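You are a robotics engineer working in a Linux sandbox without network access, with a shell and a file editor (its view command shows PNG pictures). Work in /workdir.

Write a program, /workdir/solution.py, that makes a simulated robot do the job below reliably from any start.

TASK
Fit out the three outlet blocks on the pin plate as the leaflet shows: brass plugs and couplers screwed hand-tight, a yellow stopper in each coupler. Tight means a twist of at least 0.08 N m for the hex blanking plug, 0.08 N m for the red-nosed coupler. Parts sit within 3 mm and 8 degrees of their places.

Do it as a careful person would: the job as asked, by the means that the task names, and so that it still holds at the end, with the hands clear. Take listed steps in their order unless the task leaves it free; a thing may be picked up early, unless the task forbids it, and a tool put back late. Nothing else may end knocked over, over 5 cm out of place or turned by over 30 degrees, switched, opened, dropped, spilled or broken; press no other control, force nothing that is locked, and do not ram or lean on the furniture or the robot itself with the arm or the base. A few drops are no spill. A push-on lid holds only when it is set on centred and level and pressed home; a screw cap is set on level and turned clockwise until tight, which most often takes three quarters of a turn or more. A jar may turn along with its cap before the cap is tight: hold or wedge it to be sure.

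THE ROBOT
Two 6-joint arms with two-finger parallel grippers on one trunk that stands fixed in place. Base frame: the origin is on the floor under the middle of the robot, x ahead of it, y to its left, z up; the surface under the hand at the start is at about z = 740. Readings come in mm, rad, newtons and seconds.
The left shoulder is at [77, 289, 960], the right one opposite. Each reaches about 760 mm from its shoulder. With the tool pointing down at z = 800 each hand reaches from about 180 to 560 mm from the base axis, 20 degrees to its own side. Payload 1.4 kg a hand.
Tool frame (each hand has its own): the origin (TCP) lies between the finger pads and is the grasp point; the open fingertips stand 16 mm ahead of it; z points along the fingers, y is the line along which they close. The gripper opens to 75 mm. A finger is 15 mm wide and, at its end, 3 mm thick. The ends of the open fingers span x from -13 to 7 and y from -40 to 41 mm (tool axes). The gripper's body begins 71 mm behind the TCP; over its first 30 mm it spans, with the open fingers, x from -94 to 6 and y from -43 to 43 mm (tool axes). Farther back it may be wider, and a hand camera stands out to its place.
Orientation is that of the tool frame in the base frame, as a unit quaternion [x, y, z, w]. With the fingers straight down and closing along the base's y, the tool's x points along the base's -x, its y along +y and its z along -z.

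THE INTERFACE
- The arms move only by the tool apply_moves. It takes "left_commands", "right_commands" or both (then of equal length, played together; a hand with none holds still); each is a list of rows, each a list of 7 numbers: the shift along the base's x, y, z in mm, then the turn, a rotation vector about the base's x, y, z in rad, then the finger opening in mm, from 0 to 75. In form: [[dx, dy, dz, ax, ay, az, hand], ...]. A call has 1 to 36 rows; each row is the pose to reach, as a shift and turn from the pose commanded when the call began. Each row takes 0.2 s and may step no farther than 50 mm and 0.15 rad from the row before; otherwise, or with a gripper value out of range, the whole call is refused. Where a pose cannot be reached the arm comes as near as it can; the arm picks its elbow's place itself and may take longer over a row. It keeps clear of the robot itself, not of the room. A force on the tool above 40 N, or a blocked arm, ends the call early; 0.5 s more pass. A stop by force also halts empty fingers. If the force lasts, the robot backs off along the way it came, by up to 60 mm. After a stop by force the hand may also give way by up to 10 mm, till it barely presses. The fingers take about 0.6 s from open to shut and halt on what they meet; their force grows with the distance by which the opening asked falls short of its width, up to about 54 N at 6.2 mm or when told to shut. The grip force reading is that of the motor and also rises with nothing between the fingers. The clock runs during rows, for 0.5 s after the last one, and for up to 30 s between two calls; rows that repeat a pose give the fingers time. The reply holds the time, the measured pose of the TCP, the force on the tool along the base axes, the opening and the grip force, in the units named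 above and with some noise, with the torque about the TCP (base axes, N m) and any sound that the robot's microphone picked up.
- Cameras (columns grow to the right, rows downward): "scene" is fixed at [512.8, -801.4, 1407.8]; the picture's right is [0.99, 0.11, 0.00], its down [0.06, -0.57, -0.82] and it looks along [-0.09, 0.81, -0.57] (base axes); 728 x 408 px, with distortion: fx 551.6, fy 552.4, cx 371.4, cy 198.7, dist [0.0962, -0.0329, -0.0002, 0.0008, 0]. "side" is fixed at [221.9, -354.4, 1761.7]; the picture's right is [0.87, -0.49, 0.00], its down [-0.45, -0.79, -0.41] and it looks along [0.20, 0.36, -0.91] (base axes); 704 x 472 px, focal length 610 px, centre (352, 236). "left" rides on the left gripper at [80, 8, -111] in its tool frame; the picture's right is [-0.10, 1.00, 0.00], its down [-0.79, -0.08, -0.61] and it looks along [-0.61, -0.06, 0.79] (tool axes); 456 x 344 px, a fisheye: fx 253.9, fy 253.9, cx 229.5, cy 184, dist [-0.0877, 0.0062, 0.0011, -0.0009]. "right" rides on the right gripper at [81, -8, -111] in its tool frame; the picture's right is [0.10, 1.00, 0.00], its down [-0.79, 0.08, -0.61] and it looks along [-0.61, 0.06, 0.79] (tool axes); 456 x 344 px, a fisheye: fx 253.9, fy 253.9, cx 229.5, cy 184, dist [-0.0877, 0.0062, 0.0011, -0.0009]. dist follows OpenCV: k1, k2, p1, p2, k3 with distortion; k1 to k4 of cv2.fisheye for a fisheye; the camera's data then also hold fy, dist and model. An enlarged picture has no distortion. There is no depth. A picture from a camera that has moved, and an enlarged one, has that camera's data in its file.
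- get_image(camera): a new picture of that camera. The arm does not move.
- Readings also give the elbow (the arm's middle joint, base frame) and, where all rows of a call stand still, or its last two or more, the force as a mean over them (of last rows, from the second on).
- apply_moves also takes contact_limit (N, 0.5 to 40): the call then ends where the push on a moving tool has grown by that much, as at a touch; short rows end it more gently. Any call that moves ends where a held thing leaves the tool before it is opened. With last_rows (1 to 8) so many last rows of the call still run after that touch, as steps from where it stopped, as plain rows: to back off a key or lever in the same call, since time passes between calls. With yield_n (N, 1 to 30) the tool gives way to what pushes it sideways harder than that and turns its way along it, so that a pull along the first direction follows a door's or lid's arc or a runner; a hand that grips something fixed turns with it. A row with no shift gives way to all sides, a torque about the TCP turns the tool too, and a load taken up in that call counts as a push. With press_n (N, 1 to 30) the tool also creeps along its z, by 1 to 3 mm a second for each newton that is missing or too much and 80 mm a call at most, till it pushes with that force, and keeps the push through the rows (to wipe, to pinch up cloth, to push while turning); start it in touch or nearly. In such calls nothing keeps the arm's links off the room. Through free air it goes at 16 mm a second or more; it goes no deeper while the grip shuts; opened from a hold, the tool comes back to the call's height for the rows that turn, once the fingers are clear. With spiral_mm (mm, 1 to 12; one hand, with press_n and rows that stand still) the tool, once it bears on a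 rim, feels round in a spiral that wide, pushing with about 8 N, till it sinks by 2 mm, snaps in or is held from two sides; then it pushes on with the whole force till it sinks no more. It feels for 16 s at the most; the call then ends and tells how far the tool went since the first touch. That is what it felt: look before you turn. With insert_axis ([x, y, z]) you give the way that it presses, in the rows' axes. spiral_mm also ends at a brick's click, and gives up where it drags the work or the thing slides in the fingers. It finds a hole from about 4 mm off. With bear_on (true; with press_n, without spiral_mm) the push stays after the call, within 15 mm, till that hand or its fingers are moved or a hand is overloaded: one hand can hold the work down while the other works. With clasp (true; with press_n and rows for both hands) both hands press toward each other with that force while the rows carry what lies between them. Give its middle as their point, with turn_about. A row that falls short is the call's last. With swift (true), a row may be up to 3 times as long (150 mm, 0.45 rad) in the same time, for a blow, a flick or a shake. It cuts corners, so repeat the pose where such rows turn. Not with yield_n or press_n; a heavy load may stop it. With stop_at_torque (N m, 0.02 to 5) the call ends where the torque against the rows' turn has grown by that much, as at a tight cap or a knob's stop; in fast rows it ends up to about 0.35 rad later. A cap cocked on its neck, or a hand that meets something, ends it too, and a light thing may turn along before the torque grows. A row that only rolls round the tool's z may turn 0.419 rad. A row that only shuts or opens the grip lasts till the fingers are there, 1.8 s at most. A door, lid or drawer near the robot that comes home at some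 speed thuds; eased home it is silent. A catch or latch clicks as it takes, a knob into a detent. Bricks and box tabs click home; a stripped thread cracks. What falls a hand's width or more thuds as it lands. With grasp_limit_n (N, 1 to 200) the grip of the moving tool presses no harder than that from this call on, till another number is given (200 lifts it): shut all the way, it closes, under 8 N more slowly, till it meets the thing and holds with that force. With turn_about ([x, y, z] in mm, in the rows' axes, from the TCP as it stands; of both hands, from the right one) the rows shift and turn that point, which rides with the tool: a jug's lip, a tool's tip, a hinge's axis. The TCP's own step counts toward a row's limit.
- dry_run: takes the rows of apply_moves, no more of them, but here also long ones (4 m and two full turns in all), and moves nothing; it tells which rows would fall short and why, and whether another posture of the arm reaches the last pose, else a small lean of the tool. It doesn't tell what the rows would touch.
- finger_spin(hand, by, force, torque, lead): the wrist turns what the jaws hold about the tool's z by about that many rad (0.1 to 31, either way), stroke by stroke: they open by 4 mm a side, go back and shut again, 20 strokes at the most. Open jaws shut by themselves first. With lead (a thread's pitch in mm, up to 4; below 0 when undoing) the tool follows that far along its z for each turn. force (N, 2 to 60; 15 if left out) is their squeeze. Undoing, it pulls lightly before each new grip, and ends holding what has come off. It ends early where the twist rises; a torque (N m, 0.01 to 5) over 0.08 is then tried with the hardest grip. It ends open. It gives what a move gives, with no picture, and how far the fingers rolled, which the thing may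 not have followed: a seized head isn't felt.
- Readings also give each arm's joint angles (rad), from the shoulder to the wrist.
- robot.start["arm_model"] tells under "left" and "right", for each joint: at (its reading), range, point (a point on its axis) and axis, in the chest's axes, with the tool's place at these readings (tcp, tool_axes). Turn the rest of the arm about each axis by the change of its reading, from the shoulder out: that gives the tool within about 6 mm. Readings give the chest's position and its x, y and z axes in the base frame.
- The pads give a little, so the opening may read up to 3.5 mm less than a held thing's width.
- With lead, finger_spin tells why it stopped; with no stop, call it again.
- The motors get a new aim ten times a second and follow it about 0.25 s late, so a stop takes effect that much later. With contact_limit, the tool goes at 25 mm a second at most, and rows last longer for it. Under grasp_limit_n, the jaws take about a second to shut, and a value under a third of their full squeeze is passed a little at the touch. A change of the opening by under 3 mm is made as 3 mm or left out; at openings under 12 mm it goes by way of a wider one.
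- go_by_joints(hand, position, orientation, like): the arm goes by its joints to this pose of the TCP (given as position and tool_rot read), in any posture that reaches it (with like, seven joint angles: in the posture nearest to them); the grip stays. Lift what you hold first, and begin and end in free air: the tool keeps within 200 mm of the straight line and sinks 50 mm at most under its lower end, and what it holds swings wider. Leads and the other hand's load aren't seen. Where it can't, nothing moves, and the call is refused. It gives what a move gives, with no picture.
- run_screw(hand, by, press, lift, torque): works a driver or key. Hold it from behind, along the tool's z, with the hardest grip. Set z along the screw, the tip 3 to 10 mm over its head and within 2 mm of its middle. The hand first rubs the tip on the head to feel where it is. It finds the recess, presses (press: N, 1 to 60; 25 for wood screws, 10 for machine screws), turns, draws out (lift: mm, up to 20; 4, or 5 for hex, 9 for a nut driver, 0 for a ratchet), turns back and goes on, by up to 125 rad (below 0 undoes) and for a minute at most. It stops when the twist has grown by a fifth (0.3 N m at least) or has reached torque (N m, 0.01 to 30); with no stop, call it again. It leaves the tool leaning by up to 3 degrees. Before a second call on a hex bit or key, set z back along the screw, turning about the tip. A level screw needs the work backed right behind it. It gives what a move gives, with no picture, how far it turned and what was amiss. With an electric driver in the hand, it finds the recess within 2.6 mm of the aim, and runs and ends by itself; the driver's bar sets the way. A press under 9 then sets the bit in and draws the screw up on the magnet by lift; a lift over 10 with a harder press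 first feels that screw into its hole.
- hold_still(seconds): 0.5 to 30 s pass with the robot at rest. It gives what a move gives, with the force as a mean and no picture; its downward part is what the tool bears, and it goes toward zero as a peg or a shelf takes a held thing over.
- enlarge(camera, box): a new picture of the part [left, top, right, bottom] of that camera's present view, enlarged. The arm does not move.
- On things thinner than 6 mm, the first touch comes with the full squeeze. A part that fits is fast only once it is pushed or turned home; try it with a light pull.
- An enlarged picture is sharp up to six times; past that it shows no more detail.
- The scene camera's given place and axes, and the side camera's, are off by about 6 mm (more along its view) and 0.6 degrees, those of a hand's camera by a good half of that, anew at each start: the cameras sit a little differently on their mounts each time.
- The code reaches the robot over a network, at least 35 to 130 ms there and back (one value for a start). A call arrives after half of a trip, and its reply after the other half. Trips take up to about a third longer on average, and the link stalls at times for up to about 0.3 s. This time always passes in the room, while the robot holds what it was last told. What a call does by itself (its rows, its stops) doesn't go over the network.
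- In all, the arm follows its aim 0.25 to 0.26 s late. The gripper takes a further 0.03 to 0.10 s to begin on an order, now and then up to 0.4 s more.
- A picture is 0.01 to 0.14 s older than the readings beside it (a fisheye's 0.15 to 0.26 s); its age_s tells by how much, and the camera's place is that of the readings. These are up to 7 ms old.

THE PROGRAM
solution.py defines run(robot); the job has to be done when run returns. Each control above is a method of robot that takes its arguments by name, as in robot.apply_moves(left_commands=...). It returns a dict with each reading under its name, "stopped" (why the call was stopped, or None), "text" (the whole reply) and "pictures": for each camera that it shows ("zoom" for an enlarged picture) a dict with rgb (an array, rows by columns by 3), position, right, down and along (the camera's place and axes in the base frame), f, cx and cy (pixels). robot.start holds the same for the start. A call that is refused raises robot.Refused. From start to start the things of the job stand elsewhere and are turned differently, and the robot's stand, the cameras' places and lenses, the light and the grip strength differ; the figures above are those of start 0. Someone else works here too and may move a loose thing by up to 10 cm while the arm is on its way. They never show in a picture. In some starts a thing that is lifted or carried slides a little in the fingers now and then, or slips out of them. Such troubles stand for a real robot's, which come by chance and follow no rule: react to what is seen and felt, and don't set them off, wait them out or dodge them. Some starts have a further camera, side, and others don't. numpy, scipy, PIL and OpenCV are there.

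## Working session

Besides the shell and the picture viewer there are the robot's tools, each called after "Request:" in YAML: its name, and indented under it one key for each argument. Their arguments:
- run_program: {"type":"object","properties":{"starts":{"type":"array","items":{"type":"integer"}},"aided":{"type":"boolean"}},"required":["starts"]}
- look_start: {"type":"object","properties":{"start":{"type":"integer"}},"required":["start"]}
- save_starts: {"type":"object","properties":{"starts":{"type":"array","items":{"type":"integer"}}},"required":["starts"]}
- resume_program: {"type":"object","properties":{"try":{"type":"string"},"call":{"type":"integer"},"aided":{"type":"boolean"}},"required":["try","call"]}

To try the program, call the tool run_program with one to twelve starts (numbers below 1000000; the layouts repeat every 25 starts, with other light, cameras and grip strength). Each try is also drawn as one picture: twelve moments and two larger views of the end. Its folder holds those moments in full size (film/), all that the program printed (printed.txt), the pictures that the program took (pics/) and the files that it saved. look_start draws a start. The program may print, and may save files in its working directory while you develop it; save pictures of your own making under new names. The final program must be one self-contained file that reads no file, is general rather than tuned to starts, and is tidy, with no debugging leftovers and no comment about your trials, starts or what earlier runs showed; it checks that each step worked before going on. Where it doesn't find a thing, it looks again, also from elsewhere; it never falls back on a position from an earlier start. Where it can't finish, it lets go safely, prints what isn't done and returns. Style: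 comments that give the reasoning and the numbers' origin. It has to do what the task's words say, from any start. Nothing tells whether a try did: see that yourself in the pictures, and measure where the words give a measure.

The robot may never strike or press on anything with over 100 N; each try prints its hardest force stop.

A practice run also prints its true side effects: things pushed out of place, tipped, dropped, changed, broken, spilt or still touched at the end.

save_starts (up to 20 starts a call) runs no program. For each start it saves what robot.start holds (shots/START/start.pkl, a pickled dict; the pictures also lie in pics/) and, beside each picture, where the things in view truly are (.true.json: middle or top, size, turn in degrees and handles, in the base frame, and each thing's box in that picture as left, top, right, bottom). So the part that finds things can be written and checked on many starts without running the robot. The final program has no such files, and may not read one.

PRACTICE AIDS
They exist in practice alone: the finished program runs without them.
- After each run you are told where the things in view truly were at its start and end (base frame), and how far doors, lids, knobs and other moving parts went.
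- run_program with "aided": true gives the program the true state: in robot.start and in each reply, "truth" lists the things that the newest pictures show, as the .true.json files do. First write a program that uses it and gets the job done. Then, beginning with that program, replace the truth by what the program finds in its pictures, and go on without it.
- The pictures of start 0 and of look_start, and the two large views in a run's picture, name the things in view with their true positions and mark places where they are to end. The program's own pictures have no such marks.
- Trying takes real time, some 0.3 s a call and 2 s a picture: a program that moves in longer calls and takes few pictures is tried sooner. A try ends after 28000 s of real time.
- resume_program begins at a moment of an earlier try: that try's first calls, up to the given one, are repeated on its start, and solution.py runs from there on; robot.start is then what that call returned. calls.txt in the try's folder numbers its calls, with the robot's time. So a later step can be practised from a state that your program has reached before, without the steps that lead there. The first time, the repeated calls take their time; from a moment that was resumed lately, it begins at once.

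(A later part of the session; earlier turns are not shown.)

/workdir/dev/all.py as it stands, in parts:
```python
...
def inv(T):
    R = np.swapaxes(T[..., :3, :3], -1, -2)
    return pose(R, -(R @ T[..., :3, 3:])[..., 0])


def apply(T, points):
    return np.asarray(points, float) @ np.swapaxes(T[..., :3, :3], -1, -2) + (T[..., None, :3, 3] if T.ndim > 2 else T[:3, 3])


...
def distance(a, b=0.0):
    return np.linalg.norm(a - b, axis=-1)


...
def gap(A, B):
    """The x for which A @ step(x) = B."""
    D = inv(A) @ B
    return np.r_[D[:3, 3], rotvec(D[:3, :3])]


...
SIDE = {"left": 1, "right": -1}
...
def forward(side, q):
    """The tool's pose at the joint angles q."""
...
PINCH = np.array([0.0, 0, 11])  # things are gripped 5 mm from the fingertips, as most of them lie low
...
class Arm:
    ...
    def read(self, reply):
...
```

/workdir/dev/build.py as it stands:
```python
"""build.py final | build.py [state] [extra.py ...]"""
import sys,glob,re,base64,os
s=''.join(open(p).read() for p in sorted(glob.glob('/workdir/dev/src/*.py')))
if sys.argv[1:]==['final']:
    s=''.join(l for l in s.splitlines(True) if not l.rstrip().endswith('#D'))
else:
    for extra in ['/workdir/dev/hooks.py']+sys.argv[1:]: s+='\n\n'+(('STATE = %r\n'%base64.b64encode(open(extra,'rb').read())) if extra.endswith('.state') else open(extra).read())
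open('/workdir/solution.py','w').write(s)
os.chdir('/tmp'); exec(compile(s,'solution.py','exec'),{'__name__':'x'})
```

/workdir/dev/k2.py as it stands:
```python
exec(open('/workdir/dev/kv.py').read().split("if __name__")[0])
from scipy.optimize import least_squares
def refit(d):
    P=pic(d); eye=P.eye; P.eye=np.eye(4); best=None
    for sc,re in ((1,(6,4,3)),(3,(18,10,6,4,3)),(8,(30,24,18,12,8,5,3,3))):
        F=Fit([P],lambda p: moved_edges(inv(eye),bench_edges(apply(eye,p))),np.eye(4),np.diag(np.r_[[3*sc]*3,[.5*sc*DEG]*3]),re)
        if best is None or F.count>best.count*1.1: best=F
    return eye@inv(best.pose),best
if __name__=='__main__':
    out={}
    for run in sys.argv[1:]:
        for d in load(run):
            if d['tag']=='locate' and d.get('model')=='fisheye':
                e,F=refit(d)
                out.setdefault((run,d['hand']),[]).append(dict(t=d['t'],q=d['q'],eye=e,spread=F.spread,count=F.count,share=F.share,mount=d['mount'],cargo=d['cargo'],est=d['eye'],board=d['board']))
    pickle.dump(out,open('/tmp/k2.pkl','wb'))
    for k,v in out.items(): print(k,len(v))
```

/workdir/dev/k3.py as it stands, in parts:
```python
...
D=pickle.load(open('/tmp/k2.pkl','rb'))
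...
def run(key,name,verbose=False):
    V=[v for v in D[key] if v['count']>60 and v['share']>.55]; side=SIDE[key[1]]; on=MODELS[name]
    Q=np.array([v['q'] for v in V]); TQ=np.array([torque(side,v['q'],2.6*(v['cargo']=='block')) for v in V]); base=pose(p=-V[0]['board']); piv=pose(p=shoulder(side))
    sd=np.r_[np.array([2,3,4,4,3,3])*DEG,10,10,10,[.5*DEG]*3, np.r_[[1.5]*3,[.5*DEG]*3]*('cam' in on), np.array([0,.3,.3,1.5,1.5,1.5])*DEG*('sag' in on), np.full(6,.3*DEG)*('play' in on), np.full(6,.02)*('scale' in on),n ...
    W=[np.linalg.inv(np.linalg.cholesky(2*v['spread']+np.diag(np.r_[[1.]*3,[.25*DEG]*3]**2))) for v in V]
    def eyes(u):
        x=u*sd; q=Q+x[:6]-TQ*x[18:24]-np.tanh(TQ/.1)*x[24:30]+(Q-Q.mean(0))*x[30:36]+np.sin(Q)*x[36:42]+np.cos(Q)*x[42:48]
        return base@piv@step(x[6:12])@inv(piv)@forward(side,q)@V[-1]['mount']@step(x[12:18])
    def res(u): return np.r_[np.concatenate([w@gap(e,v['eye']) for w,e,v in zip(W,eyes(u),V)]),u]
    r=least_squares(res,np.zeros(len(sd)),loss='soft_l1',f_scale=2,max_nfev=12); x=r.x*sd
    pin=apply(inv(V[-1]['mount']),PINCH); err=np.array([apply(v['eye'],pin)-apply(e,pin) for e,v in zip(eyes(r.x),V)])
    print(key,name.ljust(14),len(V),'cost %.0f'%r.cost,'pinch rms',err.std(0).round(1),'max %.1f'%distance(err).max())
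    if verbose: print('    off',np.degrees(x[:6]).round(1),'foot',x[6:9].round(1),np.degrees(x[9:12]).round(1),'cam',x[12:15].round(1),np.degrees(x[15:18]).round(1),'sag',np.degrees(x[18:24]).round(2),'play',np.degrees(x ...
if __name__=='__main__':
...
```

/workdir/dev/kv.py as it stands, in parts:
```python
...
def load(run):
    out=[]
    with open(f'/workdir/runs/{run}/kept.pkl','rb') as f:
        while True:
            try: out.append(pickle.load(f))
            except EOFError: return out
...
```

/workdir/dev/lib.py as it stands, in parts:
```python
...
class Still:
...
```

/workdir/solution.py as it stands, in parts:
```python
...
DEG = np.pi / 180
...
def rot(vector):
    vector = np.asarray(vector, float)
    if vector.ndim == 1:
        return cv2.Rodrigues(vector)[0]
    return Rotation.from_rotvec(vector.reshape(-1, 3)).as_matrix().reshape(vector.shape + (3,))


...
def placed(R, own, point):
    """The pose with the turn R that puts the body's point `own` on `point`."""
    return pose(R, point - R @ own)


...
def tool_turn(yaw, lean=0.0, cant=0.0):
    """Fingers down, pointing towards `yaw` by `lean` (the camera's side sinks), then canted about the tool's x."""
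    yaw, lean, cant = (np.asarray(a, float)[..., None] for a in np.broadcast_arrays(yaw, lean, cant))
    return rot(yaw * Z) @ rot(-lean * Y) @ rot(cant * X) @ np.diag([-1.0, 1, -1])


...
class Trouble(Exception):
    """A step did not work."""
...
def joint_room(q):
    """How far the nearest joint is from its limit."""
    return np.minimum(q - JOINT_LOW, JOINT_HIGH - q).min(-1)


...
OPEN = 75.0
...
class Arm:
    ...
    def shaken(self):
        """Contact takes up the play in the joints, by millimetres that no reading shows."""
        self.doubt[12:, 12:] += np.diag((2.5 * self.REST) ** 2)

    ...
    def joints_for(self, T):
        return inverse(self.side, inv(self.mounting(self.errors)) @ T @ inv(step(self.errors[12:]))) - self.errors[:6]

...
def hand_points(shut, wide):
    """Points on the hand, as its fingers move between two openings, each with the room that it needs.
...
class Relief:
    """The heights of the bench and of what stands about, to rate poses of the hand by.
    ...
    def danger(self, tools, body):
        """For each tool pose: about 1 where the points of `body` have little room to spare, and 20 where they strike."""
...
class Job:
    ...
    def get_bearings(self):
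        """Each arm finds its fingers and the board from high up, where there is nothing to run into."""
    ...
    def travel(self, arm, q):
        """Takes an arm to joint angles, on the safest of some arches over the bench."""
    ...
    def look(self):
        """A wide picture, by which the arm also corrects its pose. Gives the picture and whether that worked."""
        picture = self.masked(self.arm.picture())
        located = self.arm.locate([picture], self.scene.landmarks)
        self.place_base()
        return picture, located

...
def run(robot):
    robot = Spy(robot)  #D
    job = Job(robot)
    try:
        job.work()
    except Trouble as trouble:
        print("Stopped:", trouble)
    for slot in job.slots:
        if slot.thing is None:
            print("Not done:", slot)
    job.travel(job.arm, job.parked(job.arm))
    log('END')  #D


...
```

```bash
cd /workdir && cat > dev/k4.py <<'E'
exec(open('/workdir/dev/k3.py').read().split("if __name__")[0])
key=('026_start30','left')
for v in D[key]:
    pin=apply(inv(v['mount']),PINCH)
    print(int(v['t']),np.degrees(v['q']).round(),v['count'],round(v['share'],2),'refit-est',(apply(v['eye'],pin)-apply(v['est'],pin)).round(1),np.degrees(gap(v['est'],v['eye'])[3:]).round(1),v['cargo'])
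E
python3 dev/k4.py | tail -22; awk '$1>=326 && $1<=343' runs/026_start30/log.txt | cut -c1-170; python3 - <<'E'
import pickle,numpy as np
np.set_printoptions(precision=1,suppress=True,linewidth=200)
for n in range(5):
    s=pickle.load(open(f'/workdir/runs/026_start30/slot{n}.state','rb')); a=s['arms'][0]; k=np.r_[[57.3]*6,1,1,1,57.3,57.3,57.3,1,1,1,57.3,57.3,57.3]
    print(a['errors']*k,'\n   ',np.sqrt(np.diag(a['doubt']))*k)
E
```

```text
118 [20. 56. 65. 54. 94. 17.] 279 0.74 refit-est [-0.1  0.9  0.2] [ 0.1 -0.1 -0. ] block
121 [20. 56. 66. 53. 94. 17.] 265 0.72 refit-est [-0.2  0.8  0.4] [ 0.1 -0.1 -0. ] block
123 [20. 56. 66. 53. 94. 17.] 271 0.73 refit-est [-0.2  0.7  0.3] [ 0.1 -0.  -0. ] block
130 [20. 52. 57. 65. 94. 17.] 357 0.76 refit-est [-0.4  0.9 -0.6] [-0.3 -0.  -0. ] None
134 [  6.   5. 132.  32.  97.  22.] 214 0.56 refit-est [-0.1 -0.1  0.2] [-0.  -0.1  0. ] None
136 [  5.  13. 135.  22.  96.  21.] 124 0.49 refit-est [ 0.7  1.5 -1.2] [-0.3  0.1 -0.1] None
139 [  5.  18. 137.  16.  96.  21.] 109 0.5 refit-est [ 0.2  0.2 -0.3] [-0.2  0.  -0. ] None
149 [29. 58. 47. 67. 96. 26.] 311 0.77 refit-est [-0.1  0.1 -0.8] [-0.2 -0.1 -0.1] block
152 [30. 58. 57. 56. 96. 26.] 232 0.66 refit-est [-0.9  0.1  0.5] [ 0.   0.1 -0. ] block
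152 [30. 58. 57. 56. 96. 26.] 244 0.68 refit-est [-0.8  3.3  1.6] [ 0.5  0.  -0.1] block
157 [30. 61. 56. 55. 96. 26.] 203 0.64 refit-est [ 1.4 -0.9 -2.1] [-0.3 -0.1 -0.2] block
160 [30. 61. 57. 54. 97. 26.] 178 0.58 refit-est [-0.7  1.3  1. ] [ 0.4  0.2 -0.1] block
162 [29. 61. 57. 53. 97. 26.] 183 0.59 refit-est [-0.6  1.1  0.8] [ 0.3  0.2 -0.1] block
169 [29. 58. 46. 67. 97. 26.] 319 0.74 refit-est [-0.5 -0.1 -0.6] [-0.2  0.  -0. ] None
175 [ 40.  60.  42.  67.  84. -23.] 252 0.76 refit-est [0.5 2.4 0.3] [-0.3 -0.  -0.4] None
178 [ 41.  62.  49.  58.  84. -23.] 191 0.67 refit-est [-0.2 -0.1 -0. ] [-0.   0.1  0. ] None
181 [ 41.  64.  51.  54.  84. -23.] 168 0.62 refit-est [-0.1 -0.  -0. ] [0. 0. 0.] None
196 [ 11.  37.  79.  63. 104.  67.] 180 0.76 refit-est [-0.7  0.8 -0.5] [-0.2 -0.1 -0.1] plug
199 [ 11.  41.  84.  54. 104.  67.] 167 0.8 refit-est [-0.1  0.8 -0.6] [-0.2  0.1 -0.2] plug
334 [ 11.  36.  79.  61. 102.  62.] 186 0.75 refit-est [-0.4  0.8 -0.4] [-0.1 -0.1  0. ] None
343 [ 14.  73.  32.  46.  49. -50.] 71 0.25 refit-est [11.1 11.7 -3.8] [2.2 2.  0.5] None
370 [23. 72. 28. 49. 96.  6.] 42 0.76 refit-est [11.4  5.2 -6.6] [ 0.5  2.1 -0.3] None
 326       !! stopped in row 2 (left hand): the torque grew by the amount asked; the commanded pose is now the measured one []
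 326     stroke 10 False [3.2 3.8] height 0.50 [-0.4  0.6  1.5] w 18.70 T [0.8 0.1 0.2] lag [ 0.1  0.1 -0.2  0.1  0.1  0.1]
 326     gauge 0.20 shift [0.1 0.  0.4] turn [-0.1 -0.3 -0. ] pinch [ 0.   1.3 15.8] w 18.70 plug at [ 29.3  85.6 794.1] tilt 0 dir 146 | true plug off [-0.7 -0.4  2.1] y
 326       locate left True 67 0.99 surprise 2.36 moved [-0.4 -1.9  0.5]
 326     register [-0.8 -1.3 -5.9] tilt [-0.8 -0. ] yaw 147.40
 326   home? [-0.8 -1.3  1.6]
 334       locate left True 527 0.94 surprise 4.31 moved [-1.1 -1.8  0.2]
 334   fitted 0.30 plug at [ 29.8  85.  793. ] tilt 0 dir 150 | true plug off [-0.2 -1.   1. ] yaw 28 tilt 0
 334 checkpoint slot4 after call 236
 334 SLOT 4 the plug of the middle outlet
 334   pick left cost 5.71 plug at [182.5 -62.8 751.4] tilt 1 dir 33 | true plug off [0.5 3.2 0.4] yaw 33 tilt 0 yaw -72 lean 50 cant 0 pinch [ 0.   0.  17.1] axis [-0.8 
 334     travel left [0. 0. 0.] 0.00
 343       swept left q [ 14.  73.  32.  46.  49. -50.] short [-0.1  0.4 -1.2  1.1  0.1  0.4] t 343.30
 343       locate left False 38 0.10 surprise 1.37 moved [0. 0. 0.]
 343     again [0.2, 0.07] plug at [173.4 -91.7 752.9] tilt 0 dir 32 | true plug off [ -8.6 -25.7   1.9] yaw 33 tilt 0 moved [ -9.  -28.9   1.5]
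 343   pick right cost 39.43 plug at [173.4 -91.7 752.9] tilt 0 dir 32 | true plug off [ -8.6 -25.7   1.9] yaw 33 tilt 0 yaw 32 lean 45 cant -0 pinch [-0.   0.  17.3] axi
 343     travel left [0. 0. 0.] 0.00
[ 0.8  2.3 -4.2 -0.8  0.6  3.8 -9.1 24.5 -5.7 -0.6 -0.7 -2.8  1.5  2.1  2.1 -0.2  0.2 -0.1] 
    [1.6 0.7 1.1 1.  0.3 0.3 2.1 2.1 4.6 0.3 0.5 1.7 0.7 0.8 0.6 0.2 0.2 0.1]
[ 1.   1.2 -1.3 -2.9  0.3  4.3 -3.5 26.8  1.5 -0.2 -0.7 -3.3 -0.2 -0.9  0.3 -0.1 -0.2  0.1] 
    [1.6 0.5 0.6 0.5 0.2 0.2 1.1 1.6 2.5 0.2 0.4 1.6 0.5 0.5 0.4 0.1 0.1 0.1]
[ 1.3  1.5 -0.4 -3.7  0.3  4.4 -2.3 27.2  4.7 -0.2 -0.9 -3.1 -0.7 -0.3  1.  -0.1  0.   0.1] 
    [1.6 0.4 0.5 0.4 0.1 0.2 0.9 1.2 2.  0.1 0.3 1.6 0.5 0.4 0.4 0.1 0.1 0.1]
[ 1.5  1.5  0.4 -4.2  0.1  3.9 -1.3 23.3  4.9 -0.1 -1.3 -2.3 -2.4  1.5  3.4  0.   0.2 -0.2] 
    [1.6 0.3 0.3 0.2 0.1 0.1 0.7 0.9 1.1 0.1 0.2 1.6 0.5 0.4 0.4 0.1 0.1 0.1]
[ 1.1  1.5  0.6 -4.3 -0.   3.7 -1.1 21.5  4.8 -0.1 -1.5 -2.5  2.6 -0.4 -1.1  0.3 -0.1  0. ] 
    [1.6 0.3 0.3 0.2 0.1 0.1 0.7 0.8 1.  0.1 0.2 1.6 0.4 0.4 0.3 0.1 0.1 0.1]
```

```bash
cd /workdir && sed -n 236,262p runs/026_start30/calls.txt | tr '\n' ';'; ls runs/026_start30/pics | wc -l; ls runs/026_start30/pics | tail -5; cat runs/026_start30/pics/$(ls runs/026_start30/pics | grep json | grep -v true | tail -1) | tr -d '\n ' | cut -c1-600
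```

```text
236 334.6 s enlarge;237 343.3 s apply_moves;238 343.4 s get_image;239 343.6 s enlarge;240 349.9 s apply_moves;241 356.8 s apply_moves;242 356.9 s get_image;243 357.1 s enlarge;244 364.2 s apply_moves;245 370.3 s apply_moves;246 370.4 s get_image;247 370.6 s enlarge;248 370.9 s enlarge;249 371.6 s enlarge;250 372.3 s enlarge;251 372.6 s enlarge;252 372.8 s enlarge;253 376.1 s apply_moves;254 383.4 s apply_moves;255 388.7 s apply_moves;256 388.9 s get_image;257 389.0 s enlarge;258 391.5 s apply_moves;259 391.7 s get_image;260 391.9 s enlarge;261 394.3 s apply_moves;262 398.9 s apply_moves;296
331_right.png
334_right.json
334_right.png
337_right.json
337_right.png
{"position":[529.1,-14.3,763.4],"right":[-0.5609,0.8273,-0.0307],"down":[0.038,0.0628,0.9973],"along":[0.8271,0.5582,-0.0667],"f":253.9,"cx":229.5,"cy":184.0,"fy":253.9,"dist":[-0.0877,0.0062,0.0011,-0.0009],"model":"fisheye","age_s":0.176}
```

```bash
cd /workdir && ls runs/026_start30/pics | grep json | grep -v true | tr '\n' ' ' | cut -c900-1500; cat > /tmp/a.py <<'E'
exec(open('/workdir/dev/kv.py').read().split("if __name__")[0])
import os
D=load('026_start30')
fs=sorted(f for f in os.listdir('/workdir/runs/026_start30/pics') if f.endswith('.json') and 'true' not in f)
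J=[(f,json.load(open('/workdir/runs/026_start30/pics/'+f))) for f in fs]
st=Still(5); 
for d in D:
    if d['tag']=='locate' and d.get('model') and d['t']>330 and d['t']<400:
        T=forward(SIDE[d['hand']],d['q']); p=apply(T,[80,8*SIDE[d['hand']],-111])
        near=[(f,np.round(apply(inv(T),j['position']),1)) for f,j in J if distance(np.array(j['position']),p)<25]
        print(int(d['t']),np.degrees(d['q']).round(),near[:4])
E
python3 /tmp/a.py; tail -12 runs/026_start30/log.txt | cut -c1-150
```

```text
son 102_zoom.json 104_left.json 105_zoom.json 108_left.json 109_zoom.json 111_left.json 112_zoom.json 116_zoom.json 118_left.json 119_zoom.json 122_left.json 123_zoom.json 124_left.json 127_zoom.json 128_left.json 132_zoom.json 133_left.json 135_zoom.json 136_left.json 142_left.json 143_zoom.json 146_left.json 147_zoom.json 149_left.json 150_zoom.json 152_left.json 153_zoom.json 157_zoom.json 160_left.json 161_zoom.json 163_left.json 164_zoom.json 165_left.json 168_zoom.json 169_left.json 173_zoom.json 174_left.json 176_zoom.json 177_left.json 183_left.json 184_zoom.json 186_left.json 187_zoom.
334 [ 11.  36.  79.  61. 102.  62.] [('118_left.json', array([ 77.8,  11.8, -93.7])), ('119_zoom.json', array([ 77.7,  11.7, -93.7])), ('142_left.json', array([ 77.5,  15.2, -98.5])), ('143_zoom.json', array([ 77.5,  15.2, -98.5]))]
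343 [ 14.  73.  32.  46.  49. -50.] [('274_left.json', array([  79.8,    7.8, -110.6])), ('275_zoom.json', array([  79.8,    7.8, -110.6]))]
356 [30. 68. 42. 27. 87.  2.] [('278_right.json', array([  81. ,   -8. , -111.5])), ('279_zoom.json', array([  81. ,   -8. , -111.5]))]
370 [23. 72. 28. 49. 96.  6.] [('283_left.json', array([  79.4,    8.1, -110.6])), ('284_zoom.json', array([  79.4,    8.2, -110.5])), ('285_zoom.json', array([  79.4,    8.2, -110.5])), ('286_zoom.json', array([  79.4,    8.2, -110.5]))]
388 [ 9. 39. 99. -6. 90. 24.] [('294_right.json', array([  81.1,   -7.8, -111.2])), ('295_zoom.json', array([  81.1,   -7.8, -111.2]))]
391 [14. 65. 42. 46. 99. 21.] [('297_right.json', array([  81.2,   -8. , -111.1])), ('298_zoom.json', array([  81.2,   -8.1, -111.1]))]
398 [31. 75. 33. 29. 90.  4.] [('301_right.json', array([  81.4,   -7.8, -111. ])), ('302_zoom.json', array([  81.4,   -7.8, -111. ])), ('306_right.json', array([ 88.9,  -9.8, -95.3]))]
 435   pick right cost 1924.59 plug at [ 182.7 -306.1  751.5] tilt 89 dir -7 | true plug off [ 1.7 -1.1  2.5] yaw -97 tilt 90 yaw -7 lean 31 cant -0 p
 435     travel right [-40.   0. 120.] 7.22
 437       !! None ['right hand out of reach, approached as far as the arm can: row 1 (row 1: the arm is stretched; short by 20.0 mm and 0.0 rad)']
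 437       swept right q [31. 90. 18. 24. 89.  3.] short [-17.4 -28.5  30.5  18.5  10.3  18.3] t 437.50
 437       locate right False 31 0.46 surprise 1.12 moved [0. 0. 0.]
 437 TROUBLE a place to be looked at is out of view
 438       !! None ['right hand out of reach, approached as far as the arm can: row 1 (row 1: the arm is stretched; short by 40.0 mm and 0.122 rad)']
 438     travel right [-40.   0. 120.] 108.07
 439       !! None ['right hand out of reach, approached as far as the arm can: row 1 (row 1: the arm is stretched; short by 19.0 mm and 0.0 rad)']
 440       !! None ['right hand out of reach, approached as far as the arm can: row 1 (row 1: the arm is stretched; short by 22.0 mm and 0.017 rad)']
 440       swept right q [32. 91. 16. 25. 89.  2.] short [-64.2 -89.4  82.5  55.4   0.8 -35.1] t 440.20
 440 END
```

```bash
cd /workdir && cat > dev/s3.py <<'E'
def work(self):
    self.get_bearings()
    rng = np.random.default_rng(1)
    relief = Relief(self.scene)
    for arm in self.arms[::-1]:
        Q = []
        while len(Q) < 45:
            R = tool_turn(rng.uniform(-100, 100) * DEG, rng.uniform(-50, 60) * DEG, rng.uniform(-20, 20) * DEG)
            T = placed(R, arm.mount[:3, 3] + rng.uniform(170, 260) * rot(-10 * DEG * Y)[:, 2], np.r_[rng.uniform(-40, 110), rng.uniform(-240, 150), 760])
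            q = arm.joints_for(T)
            if joint_room(q) > 0.04 and T[2, 3] > 835 and relief.danger(T[None], hand_points(OPEN, OPEN) + [0, 0, 0, 25])[0] < 0.1: Q.append(q)
        while Q:
            q = Q.pop(int(np.argmin([np.abs(q - arm.q).max() for q in Q])))
            self.travel(arm, q)
            arm.shaken()
            self.look()
    raise Trouble('enough')
Job.work = work
E
python3 dev/build.py dev/s3.py && sed -i 's/print("Not done:", slot)/pass/' solution.py
```

```text
(no output)
```

Request:
run_program:
  starts: [25,30,27]
  aided: true

```text
start 25: the program ran to its end; ended at 296 s after 193 calls; force stops 0; side effects: none; picture: runs/027_start25/film.png
truly, at the start (base frame, mm): twin-port outlet block middle [468.0, 235.0, 765.0], turned 0.0 degrees; yellow dust stopper middle [225.0, -190.0, 749.0], turned -95.0 degrees; twin-port outlet block middle [468.0, 322.0, 765.0], turned 0.0 degrees; yellow dust stopper middle [310.0, -195.0, 761.0], turned -90.0 degrees; twin-port outlet block middle [267.0, 216.0, 765.0], turned 33.0 degrees; yellow dust stopper middle [310.0, -250.0, 761.0], turned -90.0 degrees; hex blanking plug middle [544.0, -7.0, 763.0], turned 80.0 degrees; red-nosed coupler middle [551.0, -169.0, 760.0], turned 86.0 degrees; hex blanking plug middle [532.0, -111.0, 763.0], turned 153.0 degrees; red-nosed coupler middle [480.0, -195.0, 777.0], turned -90.0 degrees; hex blanking plug middle [395.0, -250.0, 763.0], turned -90.0 degrees; red-nosed coupler middle [527.0, -251.0, 762.0], turned -11.0 degrees; outlet parts board middle [395.0, 35.0, 749.0], turned -90.0 degrees; pin plate middle [437.0, 35.0, 762.0], turned -90.0 degrees
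truly, at the end (base frame, mm): twin-port outlet block middle [468.0, 235.0, 765.0], turned 0.0 degrees; yellow dust stopper middle [225.0, -190.0, 749.0], turned -95.0 degrees; twin-port outlet block middle [468.0, 322.0, 765.0], turned 0.0 degrees; yellow dust stopper middle [310.0, -195.0, 761.0], turned -90.0 degrees; twin-port outlet block middle [267.0, 216.0, 765.0], turned 33.0 degrees; yellow dust stopper middle [310.0, -250.0, 761.0], turned -90.0 degrees; hex blanking plug middle [544.0, -7.0, 763.0], turned 80.0 degrees; red-nosed coupler middle [551.0, -169.0, 760.0], turned 86.0 degrees; hex blanking plug middle [532.0, -111.0, 763.0], turned 153.0 degrees; red-nosed coupler middle [480.0, -195.0, 777.0], turned -90.0 degrees; hex blanking plug middle [395.0, -250.0, 763.0], turned -90.0 degrees; red-nosed coupler middle [527.0, -251.0, 762.0], turned -11.0 degrees
Stopped: enough

start 30: the program ran to its end; ended at 278 s after 192 calls; force stops 0; side effects: none; picture: runs/027_start30/film.png
truly, at the start (base frame, mm): twin-port outlet block middle [518.0, 335.0, 765.0], turned 0.0 degrees; yellow dust stopper middle [355.0, -2.0, 761.0], turned -103.0 degrees; twin-port outlet block middle [518.0, 422.0, 765.0], turned 0.0 degrees; yellow dust stopper middle [404.0, 76.0, 761.0], turned 108.0 degrees; twin-port outlet block middle [315.0, 278.0, 765.0], turned 21.0 degrees; yellow dust stopper middle [360.0, -150.0, 761.0], turned -90.0 degrees; hex blanking plug middle [445.0, -40.0, 763.0], turned -90.0 degrees; red-nosed coupler middle [593.0, 29.0, 762.0], turned 25.0 degrees; hex blanking plug middle [627.0, 69.0, 751.0], turned 33.0 degrees; red-nosed coupler middle [618.0, -101.0, 750.0], turned -151.0 degrees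; hex blanking plug middle [626.0, -170.0, 749.0], turned -97.0 degrees; red-nosed coupler middle [311.0, -104.0, 762.0], turned 23.0 degrees; outlet parts board middle [445.0, 135.0, 749.0], turned -90.0 degrees; pin plate middle [487.0, 135.0, 762.0], turned -90.0 degrees
truly, at the end (base frame, mm): twin-port outlet block middle [518.0, 335.0, 765.0], turned 0.0 degrees; yellow dust stopper middle [355.0, -2.0, 761.0], turned -103.0 degrees; twin-port outlet block middle [518.0, 422.0, 765.0], turned 0.0 degrees; yellow dust stopper middle [404.0, 76.0, 761.0], turned 108.0 degrees; twin-port outlet block middle [315.0, 278.0, 765.0], turned 21.0 degrees; yellow dust stopper middle [360.0, -150.0, 761.0], turned -90.0 degrees; hex blanking plug middle [445.0, -40.0, 763.0], turned -90.0 degrees; red-nosed coupler middle [593.0, 29.0, 762.0], turned 25.0 degrees; hex blanking plug middle [627.0, 69.0, 751.0], turned 33.0 degrees; red-nosed coupler middle [618.0, -101.0, 750.0], turned -151.0 degrees; hex blanking plug middle [626.0, -170.0, 749.0], turned -97.0 degrees; red-nosed coupler middle [311.0, -104.0, 762.0], turned 23.0 degrees
Stopped: enough

start 27: the program ran to its end; ended at 279 s after 193 calls; force stops 0; side effects: none; picture: runs/027_start27/film.png
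truly, at the start (base frame, mm): twin-port outlet block middle [468.0, 285.0, 765.0], turned 0.0 degrees; yellow dust stopper middle [320.0, 20.0, 761.0], turned 159.0 degrees; twin-port outlet block middle [468.0, 372.0, 765.0], turned 0.0 degrees; yellow dust stopper middle [300.0, -58.0, 761.0], turned -165.0 degrees; twin-port outlet block middle [261.0, 141.0, 765.0], turned -166.0 degrees; yellow dust stopper middle [310.0, -200.0, 761.0], turned -90.0 degrees; hex blanking plug middle [565.0, -2.0, 749.0], turned -172.0 degrees; red-nosed coupler middle [479.0, -146.0, 777.0], turned 73.0 degrees; hex blanking plug middle [525.0, -58.0, 763.0], turned 106.0 degrees; red-nosed coupler middle [578.0, 79.0, 750.0], turned 79.0 degrees; hex blanking plug middle [274.0, 51.0, 763.0], turned -149.0 degrees; red-nosed coupler middle [514.0, -237.0, 761.0], turned -80.0 degrees; pin plate middle [437.0, 85.0, 762.0], turned -90.0 degrees; outlet parts board middle [395.0, 85.0, 749.0], turned -90.0 degrees; outlet block leaflet middle [732.0, 89.0, 873.0], turned -88.0 degrees
truly, at the end (base frame, mm): twin-port outlet block middle [468.0, 285.0, 765.0], turned 0.0 degrees; yellow dust stopper middle [320.0, 20.0, 761.0], turned 159.0 degrees; twin-port outlet block middle [468.0, 372.0, 765.0], turned 0.0 degrees; yellow dust stopper middle [300.0, -58.0, 761.0], turned -165.0 degrees; twin-port outlet block middle [261.0, 141.0, 765.0], turned -166.0 degrees; yellow dust stopper middle [310.0, -200.0, 761.0], turned -90.0 degrees; hex blanking plug middle [565.0, -2.0, 749.0], turned -172.0 degrees; red-nosed coupler middle [479.0, -146.0, 777.0], turned 73.0 degrees; hex blanking plug middle [525.0, -58.0, 763.0], turned 106.0 degrees; red-nosed coupler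 middle [578.0, 79.0, 750.0], turned 79.0 degrees; hex blanking plug middle [274.0, 51.0, 763.0], turned -149.0 degrees; red-nosed coupler middle [514.0, -237.0, 761.0], turned -80.0 degrees
Stopped: enough
```

```bash
cd /workdir && python3 dev/k2.py 027_start25 027_start30 027_start27 >/dev/null; for r in 25 30 27; do grep -c 'locate.*False' runs/027_start$r/log.txt; done; cat > dev/k5.py <<'E'
exec(open('/workdir/dev/k3.py').read().split("if __name__")[0])
MODELS={'base':[], 'cam':['cam'],'sag':['sag'],'play':['play'],'sag+play':['sag','play'],'sag+cam+play':['sag','cam','play'],'all':['sag','cam','play','scale','sin']}
for key in D:
    for name in MODELS: run(key,name,name in('sag+cam+play',))
E
python3 dev/k5.py | cut -c1-250
```

```text
0
0
0
('027_start25', 'left') base           41 cost 102 pinch rms [1.1 1.3 0.9] max 3.2
('027_start25', 'left') cam            41 cost 99 pinch rms [1.1 1.3 0.9] max 3.1
('027_start25', 'left') sag            41 cost 87 pinch rms [1.  1.2 0.9] max 3.2
('027_start25', 'left') play           41 cost 92 pinch rms [1.1 1.2 0.9] max 3.3
('027_start25', 'left') sag+play       41 cost 87 pinch rms [1.  1.2 0.9] max 3.1
('027_start25', 'left') sag+cam+play   41 cost 78 pinch rms [1.  1.1 0.9] max 3.2
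    off [ 0.2  0.  -0.6  0.5  1.1  2.8] foot [ 0.1 -0.1 -0.6] [ 0.1 -0.6 -0. ] cam [ 0.  -1.6  0.7] [-0.3  0.1 -0.1] sag [-0.    0.03  0.08  0.45  0.71  0.26] play [-0.    0.   -0.    0.08  0.13  0.09] scale [0. 0. 0. 0. 0. 0.]
('027_start25', 'left') all            41 cost 70 pinch rms [0.9 1.  0.9] max 3.0
('027_start25', 'right') base           45 cost 116 pinch rms [1.8 1.5 0.8] max 7.0
('027_start25', 'right') cam            45 cost 105 pinch rms [1.7 1.3 0.7] max 6.4
('027_start25', 'right') sag            45 cost 96 pinch rms [1.6 1.3 0.6] max 6.2
('027_start25', 'right') play           45 cost 100 pinch rms [1.6 1.3 0.8] max 6.3
('027_start25', 'right') sag+play       45 cost 94 pinch rms [1.6 1.3 0.6] max 6.1
('027_start25', 'right') sag+cam+play   45 cost 87 pinch rms [1.6 1.2 0.6] max 5.7
    off [ 0.1 -0.2 -0.2 -5.2  1.6  2.6] foot [-21.5   2.7   1.2] [ 0.  -0.5  0. ] cam [ 0.3  0.2 -0.6] [-0.1  0.1  0.1] sag [-0.    0.06  0.05  0.25  0.4   0.49] play [-0.   -0.   -0.    0.07  0.14  0.21] scale [0. 0. 0. 0. 0. 0.]
('027_start25', 'right') all            45 cost 80 pinch rms [1.4 1.2 0.5] max 5.3
('027_start30', 'left') base           40 cost 268 pinch rms [2.8 3.4 1.8] max 14.9
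('027_start30', 'left') cam            40 cost 242 pinch rms [2.6 2.8 2. ] max 13.6
('027_start30', 'left') sag            40 cost 241 pinch rms [2.7 2.9 1.6] max 13.4
('027_start30', 'left') play           40 cost 253 pinch rms [2.7 3.  1.8] max 14.0
('027_start30', 'left') sag+play       40 cost 240 pinch rms [2.7 2.9 1.6] max 13.4
('027_start30', 'left') sag+cam+play   40 cost 221 pinch rms [2.6 2.5 1.7] max 12.5
    off [-0.2 -1.3  0.3 -3.5  0.2  3.4] foot [-14.7   2.4  -4.7] [-0.1 -0.9  0. ] cam [ 0.2  2.1 -2.5] [ 0.   0.1 -0.1] sag [ 0.    0.12  0.04  0.35  0.36 -0.07] play [ 0.   -0.01  0.    0.01  0.14 -0.03] scale [0. 0. 0. 0. 0. 0.]
('027_start30', 'left') all            40 cost 205 pinch rms [2.5 2.4 1.6] max 11.6
('027_start30', 'right') base           45 cost 139 pinch rms [1.2 2.  1.2] max 9.2
('027_start30', 'right') cam            45 cost 106 pinch rms [1.1 1.8 1. ] max 7.9
('027_start30', 'right') sag            45 cost 129 pinch rms [1.1 1.9 1. ] max 8.9
('027_start30', 'right') play           45 cost 134 pinch rms [1.2 2.  1.2] max 9.0
('027_start30', 'right') sag+play       45 cost 128 pinch rms [1.1 1.9 1. ] max 8.9
('027_start30', 'right') sag+cam+play   45 cost 92 pinch rms [1.1 1.8 1. ] max 7.8
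    off [ 0.2 -0.2 -0.  -1.1  1.5 -2.9] foot [-4.1  5.3 -1.1] [ 0.2 -0.6  0. ] cam [-0.1 -1.1 -0.6] [-0.4  0.2  0.1] sag [0.   0.03 0.07 0.26 0.89 0.24] play [-0.   -0.   -0.    0.06  0.09  0.1 ] scale [0. 0. 0. 0. 0. 0.]
('027_start30', 'right') all            45 cost 88 pinch rms [1.1 1.7 0.9] max 7.6
('027_start27', 'left') base           46 cost 123 pinch rms [1.1 1.6 0.7] max 5.1
('027_start27', 'left') cam            46 cost 120 pinch rms [1.1 1.6 0.7] max 5.0
('027_start27', 'left') sag            46 cost 103 pinch rms [1.  1.4 0.7] max 4.8
('027_start27', 'left') play           46 cost 107 pinch rms [1.2 1.5 0.7] max 4.6
('027_start27', 'left') sag+play       46 cost 101 pinch rms [1.1 1.4 0.7] max 4.7
('027_start27', 'left') sag+cam+play   46 cost 92 pinch rms [1.  1.4 0.7] max 4.8
    off [-0.7  0.3  0.3 -1.4 -2.1  1.8] foot [-4.4  2.3  0.6] [ 0.4 -1.4  0. ] cam [ 0.1 -1.   0.5] [-0.2 -0.  -0.1] sag [ 0.    0.04  0.05  0.4   0.48 -0.19] play [-0.    0.    0.    0.11  0.18 -0.08] scale [0. 0. 0. 0. 0. 0.]
('027_start27', 'left') all            46 cost 86 pinch rms [0.9 1.4 0.7] max 4.4
('027_start27', 'right') base           46 cost 122 pinch rms [1.1 1.8 0.8] max 7.1
('027_start27', 'right') cam            46 cost 94 pinch rms [1.  1.5 0.7] max 5.9
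('027_start27', 'right') sag            46 cost 85 pinch rms [1.  1.5 0.5] max 5.8
('027_start27', 'right') play           46 cost 92 pinch rms [1.  1.6 0.7] max 5.7
('027_start27', 'right') sag+play       46 cost 83 pinch rms [1.  1.5 0.5] max 5.6
('027_start27', 'right') sag+cam+play   46 cost 74 pinch rms [0.8 1.4 0.6] max 5.2
    off [-0.3  0.9  0.5 -0.3 -1.2  1.9] foot [ 0.3 -2.2 -0. ] [ 0.  -1.7 -0. ] cam [ 0.1 -0.5 -0.3] [0.1 0.1 0.1] sag [ 0.    0.04 -0.02  0.36  0.5   0.49] play [0.   0.01 0.   0.11 0.14 0.2 ] scale [0. 0. 0. 0. 0. 0.]
('027_start27', 'right') all            46 cost 68 pinch rms [0.8 1.4 0.5] max 5.4
```

```bash
cd /workdir && sed -i "s/^    if verbose: print('    off'/    if verbose==2: [print('     ',int(v['t']),np.degrees(v['q']).round(),v['count'],round(v['share'],2),e.round(1),'sd',np.sqrt(np.diag(v['spread']))[:3].round(1)) for v,e in zip(V,err) if distance(e)>4]\n    if verbose: print('    off'/" dev/k3.py && cat > dev/k5.py <<'E'
exec(open('/workdir/dev/k3.py').read().split("if __name__")[0])
run(('027_start30','left'),'sag+cam',2); run(('027_start30','right'),'sag+cam',2)
E
python3 dev/k5.py | cut -c1-200; grep 'locate left' runs/027_start30/log.txt | awk '{printf "%s:%s/%s/%s ",$1,$5,$6,$8}'
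```

```text
('027_start30', 'left') sag+cam        40 cost 222 pinch rms [2.6 2.5 1.7] max 12.5
      3 [25. 17. 89. 74. 90. 26.] 472 0.82 [-1.3  3.6  5.3] sd [0.5 0.6 0.2]
      146 [ 16.  42.  76.  59.  85. -61.] 220 0.75 [-0.8 -5.1  0. ] sd [0.2 0.3 0.1]
      149 [ 20.  40.  75.  56.  69. -72.] 280 0.66 [-0.9  5.3 -0.7] sd [0.2 0.4 0.4]
      159 [ 28.  26. 111.   6.  83. -12.] 235 0.55 [0.1 3.6 2.1] sd [0.4 0.3 0.3]
      173 [ -1.   7. 146. -25.  80.   3.] 253 0.65 [-1.2 -4.3  3.1] sd [0.5 0.5 0.4]
      176 [ 21.  17. 127.   4. 117.  26.] 240 0.76 [ 4.2  1.6 -1.4] sd [0.5 0.3 0.3]
      178 [ 35.  14. 123.  18. 118.  16.] 288 0.57 [ 5.8  0.9 -3.1] sd [0.8 0.3 0.2]
      197 [ 52.  24. 113.  42. 142.  97.] 327 0.69 [-3.2  1.6  2.1] sd [0.4 0.4 0.1]
      219 [25. 60. 46. 78. 92. 20.] 400 0.88 [ 4.6  3.4 -2.5] sd [0.3 0.3 0.1]
      225 [20. 44. 75. 59. 98. -5.] 284 0.67 [-1.4 -3.8 -0.4] sd [0.3 0.4 0.2]
      243 [ 32.  57.  44.  58.  69. -20.] 218 0.8 [ 5.1  3.2 -1.9] sd [0.5 0.3 0.2]
      248 [ 17.  54.  46.  78.  63. -64.] 287 0.62 [ 2.5  6.8 -2.9] sd [0.2 0.4 0.3]
      258 [36. 66. 34. 68. 77. 49.] 290 0.96 [11.3  3.7 -3.8] sd [0.3 0.3 0.1]
    off [-0.2 -1.2  0.3 -3.5  0.2  3.4] foot [-14.7   2.4  -4.8] [-0.1 -0.9  0. ] cam [ 0.2  2.1 -2.5] [ 0.   0.1 -0.1] sag [-0.    0.12  0.04  0.37  0.96 -0.11] play [0. 0. 0. 0. 0. 0.] scale [0. 0. 
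('027_start30', 'right') sag+cam        45 cost 92 pinch rms [1.1 1.7 1. ] max 7.8
      91 [ 50.  61.  55.  37. 137.  39.] 197 0.74 [-0.7  4.8  2. ] sd [0.8 0.7 0.3]
      94 [ 60.  55.  56.  41. 128.  59.] 306 0.64 [ 4.3 -0.9 -3.7] sd [0.9 0.2 0.2]
      108 [ 50.  67.  34.  76. 135.  76.] 225 0.59 [-2.4  6.2  4. ] sd [0.5 0.6 0.4]
      112 [ 49.  56.  41.  81. 111. 106.] 368 0.75 [-1.8  4.2  0.2] sd [0.3 0.4 0.2]
    off [ 0.2 -0.2 -0.  -1.   1.5 -2.9] foot [-4.1  5.3 -1.1] [ 0.1 -0.5  0. ] cam [-0.1 -1.  -0.6] [-0.4  0.2  0.1] sag [-0.    0.03  0.07  0.32  1.23  0.53] play [0. 0. 0. 0. 0. 0.] scale [0. 0. 0. 
3:474/0.82/0.06 141:350/0.69/3.38 144:194/0.80/2.89 146:220/0.75/1.64 149:277/0.65/3.70 151:260/0.56/1.53 154:272/0.64/1.76 157:241/0.50/1.05 159:222/0.53/2.28 162:280/0.54/3.24 164:276/0.49/2.35 167:262/0.47/1.09 170:305/0.54/3.76 173:253/0.65/2.49 176:206/0.63/1.50 178:257/0.50/1.76 182:277/0.75/2.59 185:302/0.79/1.89 188:355/0.72/1.75 189:371/0.77/0.93 192:287/0.57/2.66 195:296/0.69/1.96 197:328/0.69/1.84 199:341/0.70/0.89 202:342/0.89/1.65 205:353/0.91/2.02 207:305/0.89/1.22 209:353/0.85/1.34 213:162/0.84/1.87 216:251/0.94/1.46 219:396/0.87/4.08 222:301/0.80/1.13 225:292/0.69/1.79 228:322/0.82/1.52 231:359/0.78/1.86 234:304/0.73/1.04 236:362/0.75/1.27 241:382/0.86/1.05 243:220/0.81/3.50 245:183/0.79/0.84 248:290/0.63/3.66 254:228/0.85/1.15 258:289/0.96/6.22 263:208/0.76/1.95 266:196/0.83/1.33 272:220/0.42/2.42 
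```

```bash
cd /workdir && sed -i "s/^    if verbose==2:/    if verbose==3:\n        for v,e in sorted(zip(V,eyes(r.x)),key=lambda p:p[0]['q'][2]):\n            A,B=e@inv(v['mount']),v['eye']@inv(v['mount']); L=rot(side*v['q'][0]*Z); print('     ',int(v['t']),np.degrees(v['q']).round(),v['count'],'wrist',(L@(apply(B,WRIST_IN_TOOL)-apply(A,WRIST_IN_TOOL))).round(1),'turn',np.degrees(L@rotvec(B[:3,:3]@A[:3,:3].T)).round(1))\n    if verbose==2:/" dev/k3.py && cat > dev/k5.py <<'E'
exec(open('/workdir/dev/k3.py').read().split("if __name__")[0])
run(('027_start30','left'),'sag+cam',3)
E
python3 dev/k5.py | cut -c1-200 | head -24
```

```text
('027_start30', 'left') sag+cam        40 cost 222 pinch rms [2.6 2.5 1.7] max 12.5
      258 [36. 66. 34. 68. 77. 49.] 290 wrist [ 6.4 10.2 -4.1] turn [-0.3  0.2  0.9]
      243 [ 32.  57.  44.  58.  69. -20.] 218 wrist [ 1.9  6.6 -2.4] turn [-0.5 -0.1  0.3]
      219 [25. 60. 46. 78. 92. 20.] 400 wrist [ 2.1  5.5 -2.3] turn [ 0.  -0.2  0.8]
      248 [ 17.  54.  46.  78.  63. -64.] 287 wrist [-0.1  8.6 -3.2] turn [-0.4 -0.   0.6]
      209 [ 43.  61.  48.  64. 117.  92.] 352 wrist [ 0.  -0.4 -0.5] turn [-0.1 -0.2 -0.2]
      241 [36. 51. 52. 72. 86. -8.] 383 wrist [-1.5  0.7  0.1] turn [-0.1 -0.   0.2]
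      205 [ 42.  51.  58.  69. 100.  84.] 355 wrist [-0.9 -1.2 -0.8] turn [ 0.  -0.2 -0.1]
      144 [ 16.  55.  59.  78.  89. -61.] 194 wrist [-1.2 -3.   0.1] turn [ 0.2 -0.4  0.2]
      222 [ 32.  51.  62.  61. 106.  -1.] 298 wrist [-1.2 -2.1 -0.2] turn [ 0.3 -0.3  0.1]
      245 [ 35.  53.  63.  36.  61. -19.] 183 wrist [-0.9 -2.1  0.7] turn [-0.  -0.2  0. ]
      207 [ 44.  52.  63.  61. 116.  98.] 304 wrist [-0.2 -0.2 -0.5] turn [ 0.  -0.1 -0.2]
      216 [ 17.  48.  65.  72. 114.  42.] 250 wrist [-1.9  0.5  0.3] turn [ 0.  -0.5  0. ]
      192 [ 63.  57.  65.  43. 142.  53.] 287 wrist [ 0.6  1.1 -0.9] turn [ 0.2 -0.2  0.1]
      231 [ 30.  47.  70.  55. 110.  15.] 354 wrist [-2.6 -0.8 -1.3] turn [-0.  -0.5 -0.6]
      213 [ 12.  41.  73.  69. 116.  74.] 162 wrist [-0.1 -1.2  0.4] turn [-0.1 -0.1 -0.3]
      149 [ 20.  40.  75.  56.  69. -72.] 280 wrist [-3.   5.  -0.8] turn [-0.1 -0.1  0.2]
      225 [20. 44. 75. 59. 98. -5.] 284 wrist [-0.7 -5.  -0.5] turn [ 0.3 -0.2 -0.2]
      202 [ 30.  42.  75.  63. 115.  80.] 342 wrist [-0.7 -1.   0.6] turn [-0.2 -0.1 -0.4]
      236 [ 6. 43. 75. 64. 71. 22.] 365 wrist [0.8 2.9 0.2] turn [-0.3  0.3 -0.5]
      146 [ 16.  42.  76.  59.  85. -61.] 220 wrist [ 0.3 -5.6 -0. ] turn [ 0.1 -0.1 -0.1]
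      228 [39. 40. 78. 43. 98. -9.] 304 wrist [-0.2  1.7  0.2] turn [-0.2  0.1 -0.1]
      234 [30. 44. 79. 41. 88. 36.] 306 wrist [-0.1 -0.3  1.6] turn [ 0.   0.4 -0. ]
      141 [  6.  34.  79.  67.  74. -35.] 344 wrist [ 1.7 -3.1  0.9] turn [0.1 0.2 0. ]
```

```bash
cd /workdir && python3 - <<'E'
s=open('dev/k3.py').read()
s=s.replace("V=[v for v in D[key] if","[v.update(way=np.tanh((v['q']-u['q'])/DEG)) for u,v in zip(D[key][:1]+D[key],D[key])]; V=[v for v in D[key] if")
s=s.replace("np.full(12,1*DEG)*('sin' in on)]","np.full(12,1*DEG)*('sin' in on),np.full(6,.5*DEG)*('way' in on)]; WAY=np.array([v['way'] for v in V])")
s=s.replace("+np.cos(Q)*x[42:48]","+np.cos(Q)*x[42:48]+WAY*x[48:54]").replace("'scale',x[30:36].round(3))","'way',np.degrees(x[48:54]).round(2))")
open('dev/k3.py','w').write(s)
E
cat > dev/k5.py <<'E'
exec(open('/workdir/dev/k3.py').read().split("if __name__")[0])
MODELS['way']=['sag','cam','way']
for key in D: run(key,'sag+cam'); run(key,'way',1)
run(('027_start30','left'),'way',3)
E
python3 dev/k5.py | sed -e 's/ off .*sag/ sag/' -e 's/play.*way/way/' | cut -c1-150 | head -32
```

```text
('027_start25', 'left') sag+cam        41 cost 79 pinch rms [1.  1.1 0.9] max 3.2
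('027_start25', 'left') way            41 cost 64 pinch rms [0.8 0.8 0.9] max 3.3
    sag [ 0.    0.02  0.11  0.48  1.07 -0.17] way [-0.14 -0.02 -0.02 -0.03 -0.04 -0.05]
('027_start25', 'right') sag+cam        45 cost 89 pinch rms [1.6 1.2 0.6] max 5.8
('027_start25', 'right') way            45 cost 67 pinch rms [1.5 1.  0.6] max 4.7
    sag [-0.    0.05  0.04  0.34  1.08  1.22] way [-0.15 -0.02 -0.02 -0.06  0.03 -0.05]
('027_start30', 'left') sag+cam        40 cost 222 pinch rms [2.6 2.5 1.7] max 12.5
('027_start30', 'left') way            40 cost 215 pinch rms [2.7 2.5 1.7] max 13.2
    sag [ 0.    0.11  0.05  0.31  1.08 -0.83] way [-0.08  0.01 -0.02 -0.08  0.03 -0.09]
('027_start30', 'right') sag+cam        45 cost 92 pinch rms [1.1 1.7 1. ] max 7.8
('027_start30', 'right') way            45 cost 72 pinch rms [0.9 1.6 0.9] max 8.7
    sag [-0.    0.03  0.06  0.3   1.08  0.3 ] way [-0.13 -0.05  0.   -0.01 -0.04 -0.04]
('027_start27', 'left') sag+cam        46 cost 94 pinch rms [1.  1.4 0.7] max 4.9
('027_start27', 'left') way            46 cost 75 pinch rms [0.8 1.1 0.7] max 4.3
    sag [ 0.    0.04  0.05  0.56  1.16 -0.75] way [-0.14 -0.06 -0.05 -0.04 -0.01 -0.05]
('027_start27', 'right') sag+cam        46 cost 76 pinch rms [0.9 1.4 0.6] max 5.4
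('027_start27', 'right') way            46 cost 60 pinch rms [0.7 1.3 0.5] max 5.4
    sag [-0.    0.04  0.01  0.54  1.    0.94] way [-0.12 -0.01  0.07  0.01 -0.03 -0.05]
('027_start30', 'left') way            40 cost 215 pinch rms [2.7 2.5 1.7] max 13.2
      258 [36. 66. 34. 68. 77. 49.] 290 wrist [ 6.6 11.1 -4. ] turn [-0.3  0.3  1.1]
      243 [ 32.  57.  44.  58.  69. -20.] 218 wrist [ 2.3  7.6 -2.2] turn [-0.4 -0.2  0.4]
      219 [25. 60. 46. 78. 92. 20.] 400 wrist [ 2.2  4.9 -2.1] turn [ 0.  -0.1  0.7]
      248 [ 17.  54.  46.  78.  63. -64.] 287 wrist [ 0.1  9.4 -3.1] turn [-0.4  0.1  0.6]
      209 [ 43.  61.  48.  64. 117.  92.] 352 wrist [ 0.2  0.3 -0.4] turn [-0.1 -0.1 -0.2]
      241 [36. 51. 52. 72. 86. -8.] 383 wrist [-1.4  0.3  0.3] turn [-0.2  0.1  0. ]
      205 [ 42.  51.  58.  69. 100.  84.] 355 wrist [-0.8 -1.8 -0.7] turn [ 0.  -0.1 -0. ]
      144 [ 16.  55.  59.  78.  89. -61.] 194 wrist [-1.  -3.5  0.3] turn [ 0.2 -0.4  0. ]
      222 [ 32.  51.  62.  61. 106.  -1.] 298 wrist [-1.  -2.6 -0.4] turn [ 0.3 -0.3 -0. ]
      245 [ 35.  53.  63.  36.  61. -19.] 183 wrist [-0.7 -2.6  0.4] turn [-0.  -0.2 -0. ]
      207 [ 44.  52.  63.  61. 116.  98.] 304 wrist [-0.  -0.6 -0.6] turn [-0.  -0.2 -0.1]
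      216 [ 17.  48.  65.  72. 114.  42.] 250 wrist [-2.  -0.2  0.6] turn [ 0.  -0.5 -0.1]
      192 [ 63.  57.  65.  43. 142.  53.] 287 wrist [ 0.7  0.8 -0.9] turn [ 0.2 -0.1  0. ]
```

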